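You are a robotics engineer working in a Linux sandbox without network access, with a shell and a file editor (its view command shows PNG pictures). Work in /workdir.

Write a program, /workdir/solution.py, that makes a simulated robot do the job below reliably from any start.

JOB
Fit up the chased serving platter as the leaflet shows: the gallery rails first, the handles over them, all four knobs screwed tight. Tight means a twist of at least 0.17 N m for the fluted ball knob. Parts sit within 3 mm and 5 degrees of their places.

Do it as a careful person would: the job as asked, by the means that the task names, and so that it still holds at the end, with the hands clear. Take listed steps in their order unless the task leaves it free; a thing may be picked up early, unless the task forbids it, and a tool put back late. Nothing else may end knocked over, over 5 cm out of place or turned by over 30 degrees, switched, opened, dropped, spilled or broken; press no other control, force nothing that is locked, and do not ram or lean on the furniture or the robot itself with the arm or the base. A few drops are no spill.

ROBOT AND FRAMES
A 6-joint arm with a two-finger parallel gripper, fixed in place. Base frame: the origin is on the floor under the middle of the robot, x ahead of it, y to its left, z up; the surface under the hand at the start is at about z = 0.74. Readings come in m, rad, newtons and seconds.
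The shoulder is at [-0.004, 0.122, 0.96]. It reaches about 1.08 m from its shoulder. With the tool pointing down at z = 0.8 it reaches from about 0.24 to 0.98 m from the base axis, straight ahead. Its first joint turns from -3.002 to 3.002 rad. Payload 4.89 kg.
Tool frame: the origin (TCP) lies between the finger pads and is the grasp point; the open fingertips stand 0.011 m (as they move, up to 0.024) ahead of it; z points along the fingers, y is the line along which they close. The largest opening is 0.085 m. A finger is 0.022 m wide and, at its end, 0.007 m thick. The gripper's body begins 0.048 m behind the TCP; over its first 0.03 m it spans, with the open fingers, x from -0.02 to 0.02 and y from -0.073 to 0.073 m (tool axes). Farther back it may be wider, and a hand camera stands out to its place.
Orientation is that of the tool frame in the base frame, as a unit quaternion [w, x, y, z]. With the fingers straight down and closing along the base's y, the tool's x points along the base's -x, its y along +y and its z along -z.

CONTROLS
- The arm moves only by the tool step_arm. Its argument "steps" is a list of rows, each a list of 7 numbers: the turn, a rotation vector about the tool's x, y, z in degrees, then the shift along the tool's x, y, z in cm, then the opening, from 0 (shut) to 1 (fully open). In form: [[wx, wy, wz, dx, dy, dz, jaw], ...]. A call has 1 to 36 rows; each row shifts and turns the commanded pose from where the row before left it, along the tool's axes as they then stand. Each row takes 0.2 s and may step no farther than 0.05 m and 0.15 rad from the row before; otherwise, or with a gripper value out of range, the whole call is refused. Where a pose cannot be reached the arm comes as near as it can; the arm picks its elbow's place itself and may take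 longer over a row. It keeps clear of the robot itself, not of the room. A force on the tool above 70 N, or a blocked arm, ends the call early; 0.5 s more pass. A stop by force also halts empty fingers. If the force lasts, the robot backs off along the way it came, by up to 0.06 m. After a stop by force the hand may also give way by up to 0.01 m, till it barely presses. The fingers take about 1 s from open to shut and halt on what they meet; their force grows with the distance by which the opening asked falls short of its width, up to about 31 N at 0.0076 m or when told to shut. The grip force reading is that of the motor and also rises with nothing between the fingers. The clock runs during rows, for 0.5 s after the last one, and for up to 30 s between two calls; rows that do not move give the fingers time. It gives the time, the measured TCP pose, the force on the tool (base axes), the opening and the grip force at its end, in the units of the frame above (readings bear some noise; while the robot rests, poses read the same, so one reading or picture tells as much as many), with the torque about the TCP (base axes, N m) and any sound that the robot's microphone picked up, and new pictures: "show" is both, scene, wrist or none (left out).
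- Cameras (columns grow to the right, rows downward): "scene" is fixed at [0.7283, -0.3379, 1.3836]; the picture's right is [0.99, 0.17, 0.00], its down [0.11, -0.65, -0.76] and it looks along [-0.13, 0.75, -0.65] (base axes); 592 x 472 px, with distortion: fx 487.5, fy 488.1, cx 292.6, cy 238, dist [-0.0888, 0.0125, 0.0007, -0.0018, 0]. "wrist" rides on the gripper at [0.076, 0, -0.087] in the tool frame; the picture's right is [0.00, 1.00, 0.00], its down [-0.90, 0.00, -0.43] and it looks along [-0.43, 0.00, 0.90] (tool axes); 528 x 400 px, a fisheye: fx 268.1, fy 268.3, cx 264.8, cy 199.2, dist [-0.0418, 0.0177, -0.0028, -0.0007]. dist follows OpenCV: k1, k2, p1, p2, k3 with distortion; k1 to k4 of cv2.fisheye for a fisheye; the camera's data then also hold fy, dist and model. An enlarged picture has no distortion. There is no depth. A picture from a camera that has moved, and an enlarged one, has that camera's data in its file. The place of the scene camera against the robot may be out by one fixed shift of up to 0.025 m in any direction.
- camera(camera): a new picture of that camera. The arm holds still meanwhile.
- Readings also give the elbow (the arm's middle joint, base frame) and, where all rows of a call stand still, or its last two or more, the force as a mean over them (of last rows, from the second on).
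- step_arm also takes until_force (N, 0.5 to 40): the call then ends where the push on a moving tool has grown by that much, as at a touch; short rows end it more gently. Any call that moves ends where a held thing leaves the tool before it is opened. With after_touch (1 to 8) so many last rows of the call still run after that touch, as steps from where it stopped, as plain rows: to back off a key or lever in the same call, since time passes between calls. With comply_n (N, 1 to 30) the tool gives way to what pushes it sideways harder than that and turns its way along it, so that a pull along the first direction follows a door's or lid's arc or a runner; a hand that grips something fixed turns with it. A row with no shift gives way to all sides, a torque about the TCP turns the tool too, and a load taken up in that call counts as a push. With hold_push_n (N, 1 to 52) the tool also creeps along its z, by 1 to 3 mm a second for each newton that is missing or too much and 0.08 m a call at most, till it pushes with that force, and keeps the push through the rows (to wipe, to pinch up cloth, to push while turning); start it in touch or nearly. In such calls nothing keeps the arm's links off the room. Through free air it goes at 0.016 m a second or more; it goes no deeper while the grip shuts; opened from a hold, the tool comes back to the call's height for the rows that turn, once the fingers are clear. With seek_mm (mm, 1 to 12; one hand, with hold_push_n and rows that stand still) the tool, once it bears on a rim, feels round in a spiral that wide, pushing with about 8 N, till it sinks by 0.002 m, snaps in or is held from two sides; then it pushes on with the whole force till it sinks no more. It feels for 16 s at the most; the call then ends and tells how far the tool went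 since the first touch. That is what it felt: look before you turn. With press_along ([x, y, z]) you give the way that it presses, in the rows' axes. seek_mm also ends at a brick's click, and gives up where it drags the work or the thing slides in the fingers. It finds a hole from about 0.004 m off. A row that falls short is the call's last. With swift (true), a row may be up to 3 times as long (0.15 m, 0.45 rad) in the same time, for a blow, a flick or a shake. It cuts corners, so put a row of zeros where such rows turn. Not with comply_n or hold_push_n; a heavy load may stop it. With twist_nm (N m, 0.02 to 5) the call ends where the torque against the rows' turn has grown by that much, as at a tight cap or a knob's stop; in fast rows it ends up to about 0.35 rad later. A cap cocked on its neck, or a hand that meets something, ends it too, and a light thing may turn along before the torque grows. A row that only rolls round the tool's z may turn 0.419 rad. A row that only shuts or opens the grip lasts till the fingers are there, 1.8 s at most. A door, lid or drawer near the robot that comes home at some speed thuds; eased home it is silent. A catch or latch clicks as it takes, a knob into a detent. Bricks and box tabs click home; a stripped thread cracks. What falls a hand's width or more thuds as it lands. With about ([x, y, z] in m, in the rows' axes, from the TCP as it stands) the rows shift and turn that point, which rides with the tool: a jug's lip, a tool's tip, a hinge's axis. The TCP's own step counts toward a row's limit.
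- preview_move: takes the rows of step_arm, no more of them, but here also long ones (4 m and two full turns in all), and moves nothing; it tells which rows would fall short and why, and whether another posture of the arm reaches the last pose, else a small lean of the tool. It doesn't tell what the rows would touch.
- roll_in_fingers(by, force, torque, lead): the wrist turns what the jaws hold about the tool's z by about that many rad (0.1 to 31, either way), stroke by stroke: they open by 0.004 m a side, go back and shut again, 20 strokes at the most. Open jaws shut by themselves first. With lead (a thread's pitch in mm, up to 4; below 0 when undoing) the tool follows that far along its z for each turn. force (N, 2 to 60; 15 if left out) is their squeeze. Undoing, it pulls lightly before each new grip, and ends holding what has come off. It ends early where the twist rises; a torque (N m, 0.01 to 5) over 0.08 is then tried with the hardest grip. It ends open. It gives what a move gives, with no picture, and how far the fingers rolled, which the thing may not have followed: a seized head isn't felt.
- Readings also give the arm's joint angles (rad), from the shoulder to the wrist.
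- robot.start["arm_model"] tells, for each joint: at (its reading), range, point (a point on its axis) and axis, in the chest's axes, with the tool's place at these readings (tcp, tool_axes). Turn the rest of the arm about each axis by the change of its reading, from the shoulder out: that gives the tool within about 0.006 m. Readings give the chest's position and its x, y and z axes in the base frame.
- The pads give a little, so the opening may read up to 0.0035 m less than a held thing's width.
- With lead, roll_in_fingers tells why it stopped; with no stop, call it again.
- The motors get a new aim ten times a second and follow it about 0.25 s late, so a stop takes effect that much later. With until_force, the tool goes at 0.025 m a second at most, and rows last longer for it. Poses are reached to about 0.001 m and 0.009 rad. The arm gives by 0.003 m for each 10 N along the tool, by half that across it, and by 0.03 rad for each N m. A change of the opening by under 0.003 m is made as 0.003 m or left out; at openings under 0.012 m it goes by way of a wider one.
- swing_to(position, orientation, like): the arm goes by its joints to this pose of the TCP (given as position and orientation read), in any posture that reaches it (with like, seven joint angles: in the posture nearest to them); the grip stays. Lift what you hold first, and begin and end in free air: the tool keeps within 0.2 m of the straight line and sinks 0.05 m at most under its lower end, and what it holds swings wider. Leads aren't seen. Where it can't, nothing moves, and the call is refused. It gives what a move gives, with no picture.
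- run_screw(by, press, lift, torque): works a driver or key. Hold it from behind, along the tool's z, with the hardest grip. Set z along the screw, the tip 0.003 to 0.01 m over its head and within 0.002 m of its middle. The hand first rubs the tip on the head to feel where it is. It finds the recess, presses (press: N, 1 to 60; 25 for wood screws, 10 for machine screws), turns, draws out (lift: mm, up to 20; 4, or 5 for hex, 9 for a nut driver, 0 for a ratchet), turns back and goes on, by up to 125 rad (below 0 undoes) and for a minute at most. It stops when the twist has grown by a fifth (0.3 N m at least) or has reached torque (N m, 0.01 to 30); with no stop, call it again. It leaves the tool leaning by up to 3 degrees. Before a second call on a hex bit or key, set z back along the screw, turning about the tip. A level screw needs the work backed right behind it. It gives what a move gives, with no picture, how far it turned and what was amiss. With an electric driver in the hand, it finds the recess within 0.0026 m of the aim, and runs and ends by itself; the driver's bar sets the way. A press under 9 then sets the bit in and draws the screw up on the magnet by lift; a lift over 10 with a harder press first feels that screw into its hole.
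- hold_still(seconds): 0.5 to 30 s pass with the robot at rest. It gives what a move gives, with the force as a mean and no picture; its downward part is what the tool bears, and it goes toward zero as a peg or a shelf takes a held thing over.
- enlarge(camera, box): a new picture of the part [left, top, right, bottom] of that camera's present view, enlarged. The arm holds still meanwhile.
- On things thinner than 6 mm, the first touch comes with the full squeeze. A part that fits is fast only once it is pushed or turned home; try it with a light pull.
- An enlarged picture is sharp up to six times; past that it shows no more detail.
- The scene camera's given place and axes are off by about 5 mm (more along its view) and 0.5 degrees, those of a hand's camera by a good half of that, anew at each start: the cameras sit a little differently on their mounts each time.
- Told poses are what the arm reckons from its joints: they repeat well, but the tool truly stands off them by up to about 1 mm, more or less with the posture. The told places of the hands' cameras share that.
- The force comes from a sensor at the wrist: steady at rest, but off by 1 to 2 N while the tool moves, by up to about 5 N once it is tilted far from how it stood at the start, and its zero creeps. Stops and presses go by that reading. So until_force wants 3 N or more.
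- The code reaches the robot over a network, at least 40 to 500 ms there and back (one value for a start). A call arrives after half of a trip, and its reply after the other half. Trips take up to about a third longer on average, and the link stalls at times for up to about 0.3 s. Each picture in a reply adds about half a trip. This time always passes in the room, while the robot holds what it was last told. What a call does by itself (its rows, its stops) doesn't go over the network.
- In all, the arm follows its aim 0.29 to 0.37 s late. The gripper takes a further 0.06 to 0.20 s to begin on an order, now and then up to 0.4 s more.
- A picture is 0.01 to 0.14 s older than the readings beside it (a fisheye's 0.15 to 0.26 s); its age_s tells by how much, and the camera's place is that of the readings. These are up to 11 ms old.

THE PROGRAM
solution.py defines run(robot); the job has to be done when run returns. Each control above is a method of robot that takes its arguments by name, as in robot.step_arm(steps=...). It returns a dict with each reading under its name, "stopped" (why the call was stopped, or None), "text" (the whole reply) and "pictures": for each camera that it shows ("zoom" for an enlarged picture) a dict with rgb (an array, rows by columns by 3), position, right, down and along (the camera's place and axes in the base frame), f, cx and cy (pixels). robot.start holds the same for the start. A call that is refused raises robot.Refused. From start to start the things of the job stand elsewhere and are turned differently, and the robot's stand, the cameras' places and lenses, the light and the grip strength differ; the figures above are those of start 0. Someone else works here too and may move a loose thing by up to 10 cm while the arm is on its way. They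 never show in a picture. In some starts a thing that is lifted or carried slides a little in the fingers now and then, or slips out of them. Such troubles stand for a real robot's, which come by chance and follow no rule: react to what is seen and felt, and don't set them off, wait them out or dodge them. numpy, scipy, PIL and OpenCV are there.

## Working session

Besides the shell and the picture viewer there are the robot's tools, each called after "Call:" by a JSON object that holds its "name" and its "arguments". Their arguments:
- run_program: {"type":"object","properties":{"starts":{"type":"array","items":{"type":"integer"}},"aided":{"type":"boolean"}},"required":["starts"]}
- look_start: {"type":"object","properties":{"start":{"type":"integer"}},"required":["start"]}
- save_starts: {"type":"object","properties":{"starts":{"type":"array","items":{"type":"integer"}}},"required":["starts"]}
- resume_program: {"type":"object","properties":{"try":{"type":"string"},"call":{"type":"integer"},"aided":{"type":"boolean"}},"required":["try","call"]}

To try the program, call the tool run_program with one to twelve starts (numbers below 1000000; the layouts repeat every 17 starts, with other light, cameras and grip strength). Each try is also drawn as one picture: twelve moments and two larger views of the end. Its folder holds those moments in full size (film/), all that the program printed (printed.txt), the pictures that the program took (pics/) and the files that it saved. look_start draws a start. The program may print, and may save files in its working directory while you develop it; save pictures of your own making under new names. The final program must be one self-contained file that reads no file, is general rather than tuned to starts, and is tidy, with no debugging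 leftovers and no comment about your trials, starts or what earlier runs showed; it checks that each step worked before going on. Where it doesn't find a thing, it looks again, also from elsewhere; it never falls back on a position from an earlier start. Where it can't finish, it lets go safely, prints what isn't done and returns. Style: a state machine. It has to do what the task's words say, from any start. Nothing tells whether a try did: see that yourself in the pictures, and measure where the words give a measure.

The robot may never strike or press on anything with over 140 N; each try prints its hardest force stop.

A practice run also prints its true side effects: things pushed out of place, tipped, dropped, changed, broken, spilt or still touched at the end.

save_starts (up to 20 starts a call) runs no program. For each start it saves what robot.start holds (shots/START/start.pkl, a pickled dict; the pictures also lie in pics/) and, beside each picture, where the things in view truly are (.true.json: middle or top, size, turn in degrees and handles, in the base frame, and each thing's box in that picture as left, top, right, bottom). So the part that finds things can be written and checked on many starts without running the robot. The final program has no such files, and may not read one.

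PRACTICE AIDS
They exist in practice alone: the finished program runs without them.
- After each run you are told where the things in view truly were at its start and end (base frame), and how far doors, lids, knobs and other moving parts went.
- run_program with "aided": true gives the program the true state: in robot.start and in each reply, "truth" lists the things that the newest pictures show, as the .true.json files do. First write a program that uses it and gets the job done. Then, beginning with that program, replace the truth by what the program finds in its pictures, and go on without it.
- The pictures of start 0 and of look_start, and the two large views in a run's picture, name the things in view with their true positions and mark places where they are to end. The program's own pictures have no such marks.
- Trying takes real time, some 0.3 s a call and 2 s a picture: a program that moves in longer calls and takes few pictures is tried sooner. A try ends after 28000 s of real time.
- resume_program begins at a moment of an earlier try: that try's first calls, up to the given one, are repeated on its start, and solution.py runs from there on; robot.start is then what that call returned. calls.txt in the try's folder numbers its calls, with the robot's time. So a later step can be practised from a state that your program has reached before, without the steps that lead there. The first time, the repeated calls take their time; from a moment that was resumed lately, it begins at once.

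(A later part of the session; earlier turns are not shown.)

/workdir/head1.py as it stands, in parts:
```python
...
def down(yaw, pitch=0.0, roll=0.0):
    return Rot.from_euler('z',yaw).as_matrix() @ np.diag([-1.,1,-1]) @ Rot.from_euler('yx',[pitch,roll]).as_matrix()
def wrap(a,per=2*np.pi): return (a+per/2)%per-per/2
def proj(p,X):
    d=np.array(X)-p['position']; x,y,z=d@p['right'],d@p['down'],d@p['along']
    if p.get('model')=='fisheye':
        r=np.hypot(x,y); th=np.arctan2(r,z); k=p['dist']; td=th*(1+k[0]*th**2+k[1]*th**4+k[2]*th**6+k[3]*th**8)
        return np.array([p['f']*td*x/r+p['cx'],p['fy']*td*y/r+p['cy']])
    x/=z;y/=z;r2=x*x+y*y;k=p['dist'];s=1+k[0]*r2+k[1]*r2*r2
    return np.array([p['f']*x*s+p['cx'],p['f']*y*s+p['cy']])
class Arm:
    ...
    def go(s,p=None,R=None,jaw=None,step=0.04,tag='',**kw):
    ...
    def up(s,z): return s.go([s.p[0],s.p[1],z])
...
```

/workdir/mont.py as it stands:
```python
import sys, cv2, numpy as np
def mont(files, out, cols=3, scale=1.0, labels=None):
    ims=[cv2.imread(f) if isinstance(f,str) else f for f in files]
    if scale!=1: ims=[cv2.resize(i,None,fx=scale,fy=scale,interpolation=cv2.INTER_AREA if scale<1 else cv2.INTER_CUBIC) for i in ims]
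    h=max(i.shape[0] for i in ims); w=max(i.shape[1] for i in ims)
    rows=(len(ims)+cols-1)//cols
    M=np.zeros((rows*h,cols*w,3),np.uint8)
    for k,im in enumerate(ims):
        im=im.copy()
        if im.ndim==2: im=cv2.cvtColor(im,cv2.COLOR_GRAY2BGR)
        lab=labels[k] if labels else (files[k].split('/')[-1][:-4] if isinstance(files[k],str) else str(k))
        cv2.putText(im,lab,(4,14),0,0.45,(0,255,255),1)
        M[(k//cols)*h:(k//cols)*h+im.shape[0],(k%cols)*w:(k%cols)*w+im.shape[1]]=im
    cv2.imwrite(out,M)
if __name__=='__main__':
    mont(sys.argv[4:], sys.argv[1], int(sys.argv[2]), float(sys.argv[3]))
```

View /workdir/tmp/a.png

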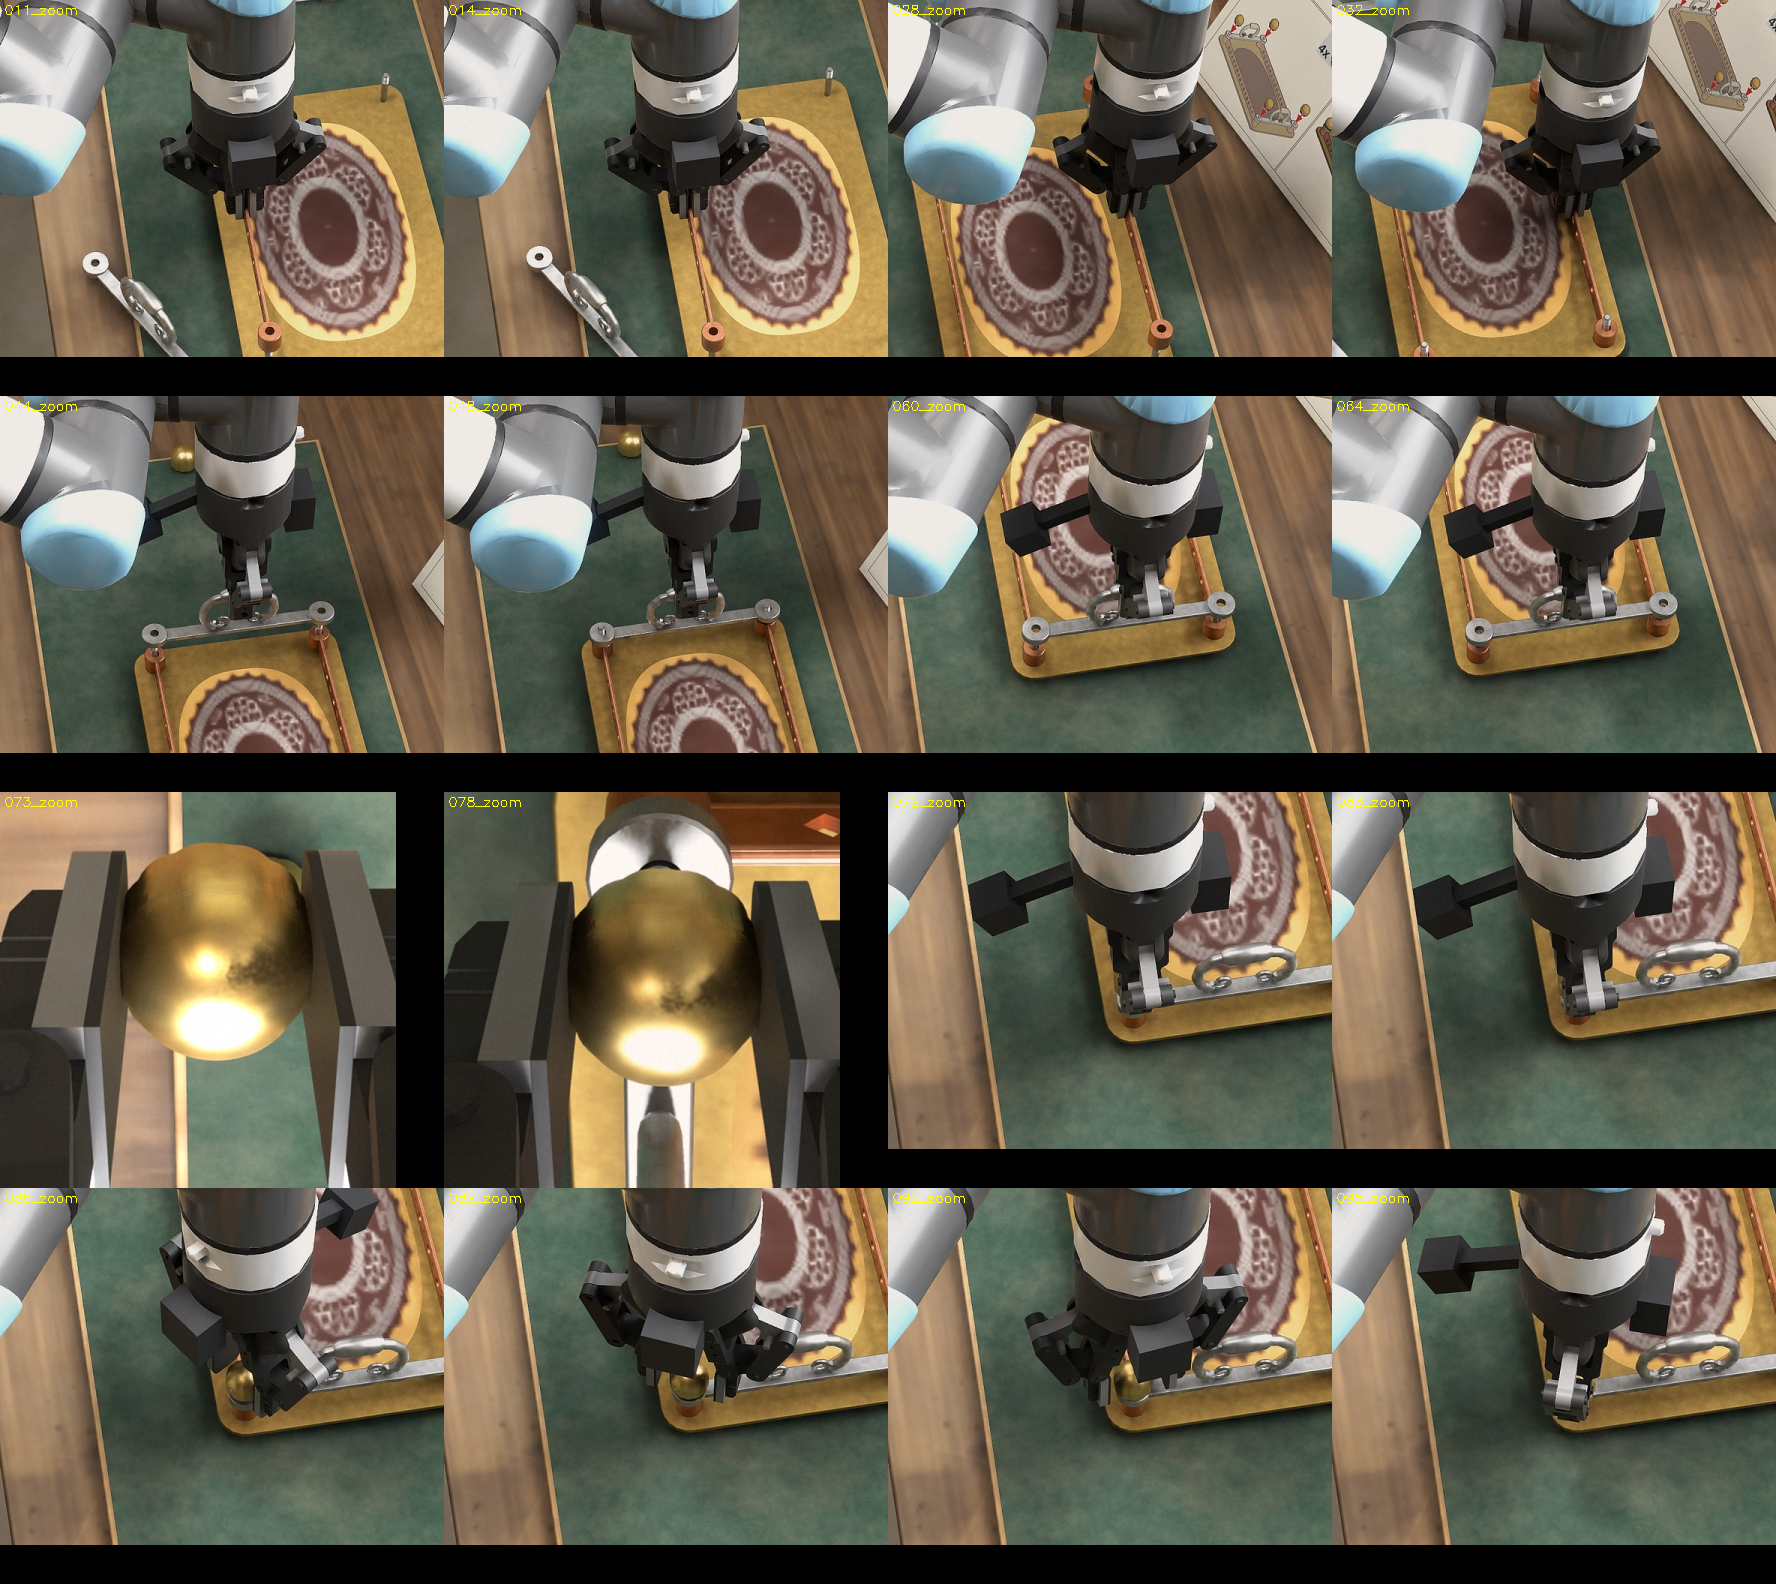

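```bash
cd /workdir; cat > dev.py <<'EOF'
import pickle, json, numpy as np, cv2, glob, os
from mont import mont
np.set_printoptions(precision=4,suppress=True,linewidth=200)
def loadpic(path):
    d=json.load(open(path[:-4]+'.json'))
    for k in ('position','right','down','along','dist'):
        if k in d: d[k]=np.array(d[k],float)
    d['rgb']=cv2.imread(path)[:,:,::-1].copy()
    return d
def start(i): return pickle.load(open(f'shots/{i}/start.pkl','rb'))
def truth(i):
    out={}
    for c in ('scene','wrist'):
        for t in json.load(open(f'shots/{i}/pics/000_{c}.true.json'))['things']: out[(t['name'],tuple(t['centre']))]=t
    return list(out.values())
def save(name,rgb): cv2.imwrite(name,np.clip(rgb,0,255).astype(np.uint8)[:,:,::-1] if rgb.ndim==3 else np.clip(rgb,0,255).astype(np.uint8))
EOF
python3 - <<'EOF'
from dev import *
def project(p,X):
    d=X-p['position']; x,y,z=d@p['right'],d@p['down'],d@p['along']
    x=x/z;y=y/z;r2=x*x+y*y;k=p['dist'];s=1+k[0]*r2+k[1]*r2*r2
    return p['f']*x*s+p['cx'],p['f']*y*s+p['cy']
ims=[]
for i in [0,2,3,7,8,11,13,14]:
    p=start(i)['pictures']['scene']
    xs=np.arange(-0.2,1.5,0.004); ys=np.arange(1.3,-0.4,-0.004) if i!=8 else np.arange(0.5,-1.2,-0.004)
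    X,Y=np.meshgrid(xs,ys); u,v=project(p,np.stack([X,Y,0*X+0.74],-1))
    im=cv2.remap(p['rgb'],u.astype('f4'),v.astype('f4'),cv2.INTER_LINEAR)[:,:,::-1].copy()
    for g in np.arange(-1.2,1.5,0.2):
        cv2.line(im,(int((g-xs[0])/0.004),0),(int((g-xs[0])/0.004),500),(90,90,90),1); cv2.line(im,(0,int((ys[0]-g)/0.004)),(500,int((ys[0]-g)/0.004)),(90,90,90),1)
    cv2.circle(im,(50,int(ys[0]/0.004)),5,(0,0,255),-1)
    ims.append(im)
mont(ims,'tmp/a.png',4,1,[str(i) for i in [0,2,3,7,8,11,13,14]])
EOF
```

```text
(no output)
```

View /workdir/tmp/a.png

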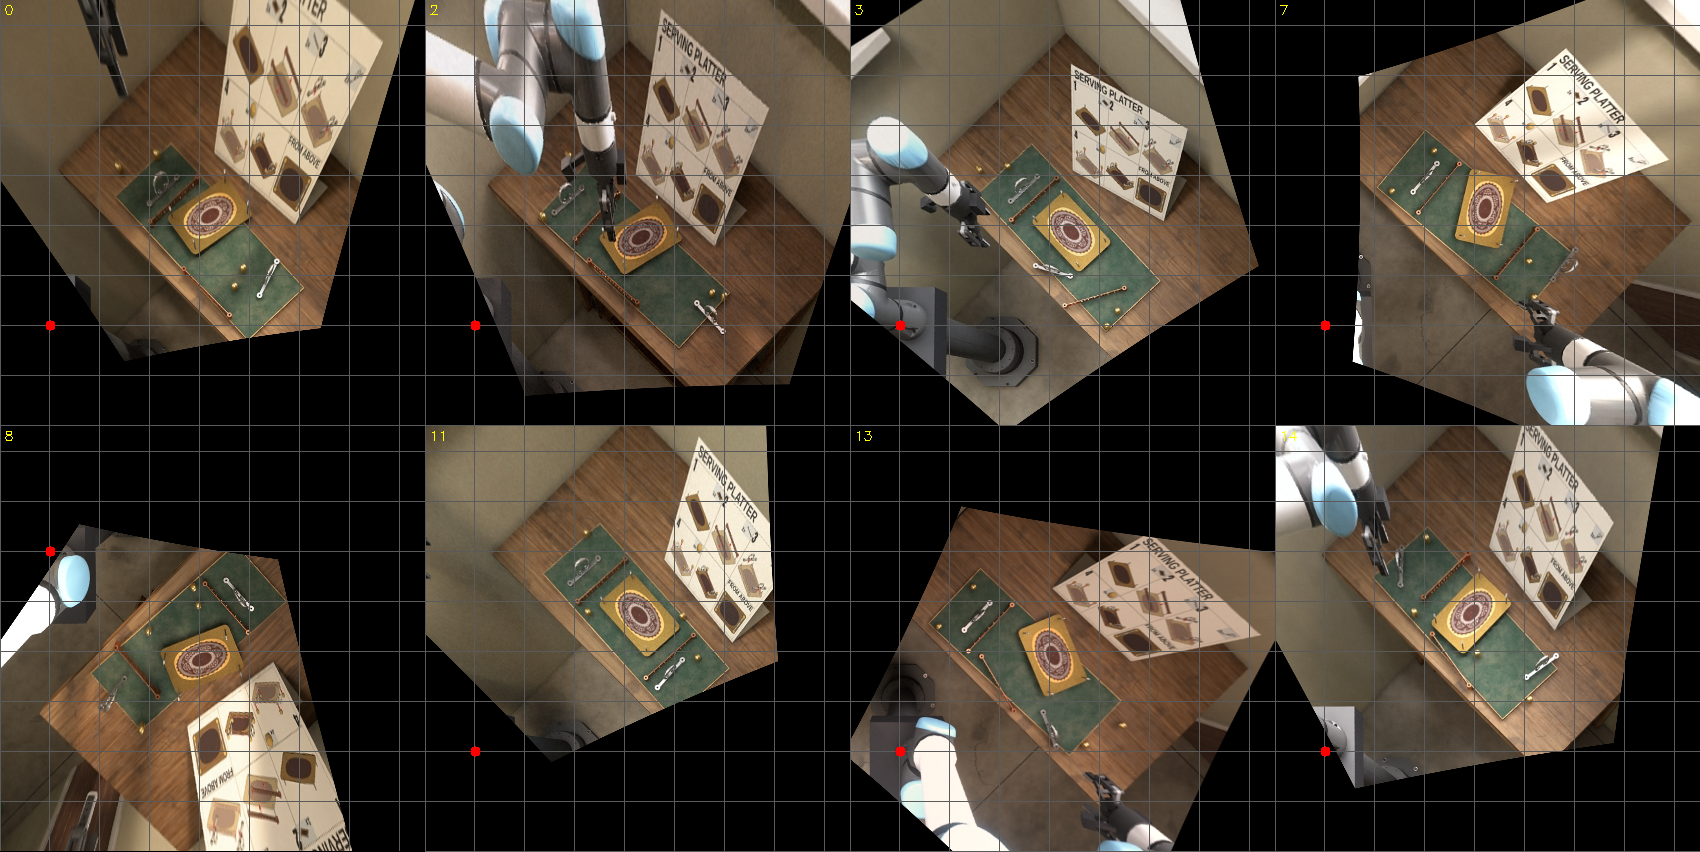

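```bash
cd /workdir; cat head1.py > head2.py; cat >> head2.py <<'EOF'
CAM_T=np.array([0.0764,0,-0.087]); CAM_R=np.array([[0,1,0],[-0.9028,0,-0.43],[-0.43,0,0.9028]]).T
def board_pose(p):
    xs=np.arange(-0.2,1.3,0.005); ys=np.arange(-1.2,1.2,0.005); X,Y=np.meshgrid(xs,ys)
    d=np.stack([X,Y,0*X+0.75],-1)-p['position']; x,y,z=d@p['right'],d@p['down'],d@p['along']
    x=x/z;y=y/z;r2=x*x+y*y;k=p['dist'];s=1+k[0]*r2+k[1]*r2*r2
    u=np.where((z>0)&(r2<1.2),p['f']*x*s+p['cx'],-9); v=p['f']*y*s+p['cy']
    im=cv2.remap(cv2.GaussianBlur(p['rgb'],(0,0),1),u.astype('f4'),v.astype('f4'),cv2.INTER_LINEAR).astype('f4')
    m=((im[...,1]>im[...,0]*1.03+1)&(im[...,1]>im[...,2]*1.03+1)&(np.hypot(X,Y)<1.2)).astype('u1')
    m=cv2.morphologyEx(m,cv2.MORPH_OPEN,np.ones((3,3)))
    n,lab,st,_=cv2.connectedComponentsWithStats(cv2.dilate(m,np.ones((45,45))))
    best=max(range(1,n),key=lambda i:(m*(lab==i)).sum())
    pts=np.stack([X,Y],-1)[(lab==best)&(m>0)]
    c,(w,h),a=cv2.minAreaRect(pts.astype('f4')); a=np.radians(a+(90 if w<h else 0))
    b=np.arctan2(c[1],c[0]); n=b+wrap(a+np.pi/2-b,np.pi)
    return np.array([c[0],c[1],0.75]),n,(w,h)
class Eye:
    def __init__(s,a): s.a=a; s.K={k:v for k,v in a.r.start['pictures']['wrist'].items() if k!='rgb'}; s.log=[]; s.truth={}
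    def now(s):
        R=s.a.R@CAM_R
        return dict(s.K,position=s.a.p+s.a.R@CAM_T,right=R[:,0],down=R[:,1],along=R[:,2])
    def box(s,box,tag):
        r=s.a.r.enlarge(camera='wrist',box=[int(b) for b in box]); z=r['pictures']['zoom']; s.log.append((tag,z))
        for t in r.get('truth') or []: s.truth[(t['name'],tuple(t['centre']))]=t
        return z
    def zoom(s,X,half,tag):
        u,v=proj(s.now(),X); u=np.clip(u,half,528-half); v=np.clip(v,half,400-half)
        return s.box([u-half,v-half,u+half,v+half],tag)
    def stand(s,cam,R,z=None):
        s.a.go(np.array(cam)-R@CAM_T,R); s.a.r.step_arm(steps=[[0,0,0,0,0,0,s.a.jaw]])
EOF
cat head2.py > solution.py; cat >> solution.py <<'EOF'
def run(robot):
    a=Arm(robot); e=Eye(a)
    c,n,sz=board_pose(robot.start['pictures']['scene']); print(c,np.degrees(n),sz)
    t=np.array([np.cos(n),np.sin(n),0]); s=np.array([-t[1],t[0],0])
    for x in robot.start['truth']: e.truth[(x['name'],tuple(x['centre']))]=x
    a.up(1.0)
    side=1 if c[1]>0 else -1
    for k in (0.44,0.22,0,-0.22,-0.44):
        e.stand(c+s*side*k-t*0.01+[0,0,0.34],down(n-side*np.pi/2))
        e.box([44,0,284,240],('survey',k,0)); e.box([244,0,484,240],('survey',k,1))
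    T=list(e.truth.values())
    def get(n): return [x for x in T if n in x['name']]
    def near(y,p): 
        b=np.arctan2(p[1],p[0]); return b+wrap(y-b,np.pi)
    P=get('platter')[0]; py=np.radians(P['yaw']); u=np.array([np.cos(py),np.sin(py),0]); v=np.array([-u[1],u[0],0]); pc=np.array([*P['centre'][:2],0.795])
    studs=[pc+0.122*i*u+0.072*j*v for i,j in ((1,1),(-1,1),(-1,-1),(1,-1))]
    y=near(py+np.pi/2,pc)
    for i,(dy,pitch,h) in enumerate([(0,0,0.27),(np.pi/2,0.1,0.3),(np.pi,0,0.27),(-np.pi/2,0.1,0.3),(0,-0.3,0.25),(0,0.3,0.25)]):
        yy=n+wrap(y+dy-n)
        if i>=4: yy=y
        R=down(yy,pitch); look=R@np.array([-0.12,0,1]); a.go([a.p[0],a.p[1],max(a.p[2],0.97)])
        if abs(wrap(yy-np.arctan2(-a.R[1,0],-a.R[0,0])))>2 or i in (2,3,4): a.go(R=down(n))
        e.stand(pc-look/np.linalg.norm(look)*h,R)
        for k,X in enumerate(studs): e.zoom(X,44,('stud',i,k))
    a.go([a.p[0],a.p[1],0.97],down(n))
    for name,L,top,off in (('rail',0.122,0.009,0.028),('handle',0.072,-0.018,0)):
        for k,x in enumerate(get(name)):
            cc=np.array(x['centre'])+[0,0,top]; y=near(np.radians(x['yaw'])+(np.pi/2 if name=='handle' else 0),cc); d=np.array([np.cos(y),np.sin(y),0]); w=np.array([-d[1],d[0],0])
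            for j in (-1,1):
                e.stand(cc-d*(off+0.076)+w*0.04*j+[0,0,0.23],down(y))
                for m in (-1,1): e.zoom(cc+d*L*m,44,(name,k,j,m))
    for k,x in enumerate(get('knob')):
        cc=np.array(x['centre']); y=np.arctan2(cc[1],cc[0]); d=np.array([np.cos(y),np.sin(y),0])
        for j in (0,1):
            e.stand(cc-d*0.09*j+[0,0,0.19],down(y)); e.zoom(cc,44,('knob',k,j))
    a.up(1.0)
    pickle.dump(dict(log=e.log,truth=T,board=(c,n)),open('data.pkl','wb'))
EOF
python3 - <<'EOF'
from dev import *
exec(open('head2.py').read())
for i in range(17):
    c,n,sz=board_pose(start(i)['pictures']['scene']); b=[t for t in truth(i) if 'board' in t['name']]
    print(i,c,round(np.degrees(n),1),np.round(sz,3),b and (b[0]['centre'],b[0]['yaw']+90))
EOF
```

```text
0 [0.639  0.3212 0.75  ] 42.8 [0.292 0.757] ([0.639, 0.293, 0.745], 43.0)
1 [0.5808 0.3401 0.75  ] 43.2 [0.286 0.736] ([0.583, 0.338, 0.745], 43.0)
2 [0.6355 0.2722 0.75  ] 47.1 [0.284 0.752] ([0.654, 0.266, 0.745], 47.0)
3 [0.6771 0.3466 0.75  ] 43.1 [0.284 0.735] ([0.659, 0.35, 0.745], 43.0)
4 [0.6308 0.4215 0.75  ] 43.3 [0.29  0.759] []
5 [0.5482 0.294  0.75  ] 45.4 [0.283 0.742] []
6 [0.6289 0.2876 0.75  ] 46.7 [0.29 0.75] ([0.608, 0.279, 0.745], 47.0)
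7 [0.5919 0.4198 0.75  ] 50.0 [0.287 0.75 ] ([0.578, 0.405, 0.745], 49.0)
8 [ 0.5527 -0.3315  0.75  ] -48.4 [0.753 0.29 ] ([0.529, -0.32, 0.745], -49.0)
9 [0.6101 0.4791 0.75  ] 43.1 [0.289 0.743] []
10 [0.5368 0.3693 0.75  ] 47.0 [0.289 0.756] ([0.545, 0.386, 0.745], 47.0)
11 [0.6461 0.5151 0.75  ] 41.8 [0.29  0.758] []
12 [0.5652 0.4752 0.75  ] 44.6 [0.287 0.744] []
13 [0.4913 0.3596 0.75  ] 46.8 [0.285 0.747] ([0.483, 0.348, 0.745], 47.0)
14 [0.5612 0.5038 0.75  ] 42.3 [0.285 0.752] ([0.574, 0.487, 0.745], 42.0)
15 [0.6089 0.2333 0.75  ] 41.1 [0.285 0.735] []
16 [0.6   0.486 0.75 ] 46.8 [0.285 0.74 ] []
```

Call:
{"name": "run_program", "arguments": {"starts": [17,27], "aided": true}}

```text
start 17: the program ran to its end; ended at 149 s after 124 calls; force stops 0; side effects: none; picture: runs/007_start17/film.png
truly, at the start (base frame, m): chased serving platter middle [0.643, 0.383, 0.77], turned 36.0 degrees; pierced gallery rail middle [0.506, 0.436, 0.759], turned 43.0 degrees; arched scroll handle middle [0.462, 0.483, 0.775], turned -47.0 degrees; pierced gallery rail middle [0.63, 0.09, 0.759], turned 135.0 degrees; arched scroll handle middle [0.864, 0.148, 0.775], turned -27.0 degrees; fluted ball knob middle [0.289, 0.574, 0.752], turned 3.0 degrees; fluted ball knob middle [0.441, 0.609, 0.762], turned 59.0 degrees; fluted ball knob middle [0.769, 0.182, 0.762], turned -48.0 degrees; fluted ball knob middle [0.736, 0.113, 0.762], turned -36.0 degrees
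truly, at the end (base frame, m): chased serving platter middle [0.643, 0.383, 0.77], turned 36.0 degrees; pierced gallery rail middle [0.506, 0.436, 0.759], turned 43.0 degrees; arched scroll handle middle [0.462, 0.483, 0.775], turned -47.0 degrees; pierced gallery rail middle [0.63, 0.09, 0.759], turned 135.0 degrees; arched scroll handle middle [0.864, 0.148, 0.775], turned -27.0 degrees; fluted ball knob middle [0.769, 0.182, 0.762], turned -48.0 degrees; fluted ball knob middle [0.736, 0.113, 0.762], turned -36.0 degrees; green felt board middle [0.639, 0.293, 0.745], turned -47.0 degrees
[0.646  0.2757 0.75  ] 42.797405242919965 (0.2888842821121216, 0.7480282783508301)
 [ 0.9895 -0.11    1.003 ] [-53.5  55.8  -1.1] None [-0.3  -0.12 -0.02] F [0.4, 0.2, -0.7] M [-0.07, 0.09, 0.01] w 0.0851 0.1
 [0.5932 0.3468 1.0008] [ 2.7  9.  -3.5] None [-1.06 -0.14 19.02] F [0.1, 0.5, -1.2] M [-0.09, 0.03, 0.0] w 0.0851 0.0

start 27: the program ran to its end; ended at 175 s after 124 calls; force stops 0; side effects: none; picture: runs/007_start27/film.png
truly, at the start (base frame, m): chased serving platter middle [0.646, 0.389, 0.77], turned 50.0 degrees; pierced gallery rail middle [0.384, 0.286, 0.749], turned -39.0 degrees; arched scroll handle middle [0.356, 0.564, 0.775], turned -43.0 degrees; pierced gallery rail middle [0.703, 0.265, 0.759], turned 47.0 degrees; arched scroll handle middle [0.735, 0.208, 0.775], turned -43.0 degrees; fluted ball knob middle [0.232, 0.602, 0.762], turned -34.0 degrees; fluted ball knob middle [0.514, 0.51, 0.762], turned -85.0 degrees; fluted ball knob middle [0.729, 0.047, 0.762], turned 88.0 degrees; fluted ball knob middle [0.669, 0.102, 0.762], turned 100.0 degrees; green felt board middle [0.545, 0.386, 0.745], turned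 -43.0 degrees
truly, at the end (base frame, m): chased serving platter middle [0.646, 0.389, 0.77], turned 50.0 degrees; pierced gallery rail middle [0.384, 0.286, 0.749], turned -39.0 degrees; arched scroll handle middle [0.356, 0.564, 0.775], turned -43.0 degrees; pierced gallery rail middle [0.703, 0.265, 0.759], turned 47.0 degrees; arched scroll handle middle [0.735, 0.208, 0.775], turned -43.0 degrees; fluted ball knob middle [0.514, 0.51, 0.762], turned -85.0 degrees; fluted ball knob middle [0.729, 0.047, 0.762], turned 88.0 degrees; fluted ball knob middle [0.669, 0.102, 0.762], turned 100.0 degrees; green felt board middle [0.545, 0.386, 0.745], turned -43.0 degrees
[0.5427 0.3588 0.75  ] 47.290607452392564 (0.28346455097198486, 0.7268901467323303)
```

```bash
ls /workdir/runs
```

```text
002_start8
003_start8
004_start10
005_start0
006_start3
007_start17
007_start27
```

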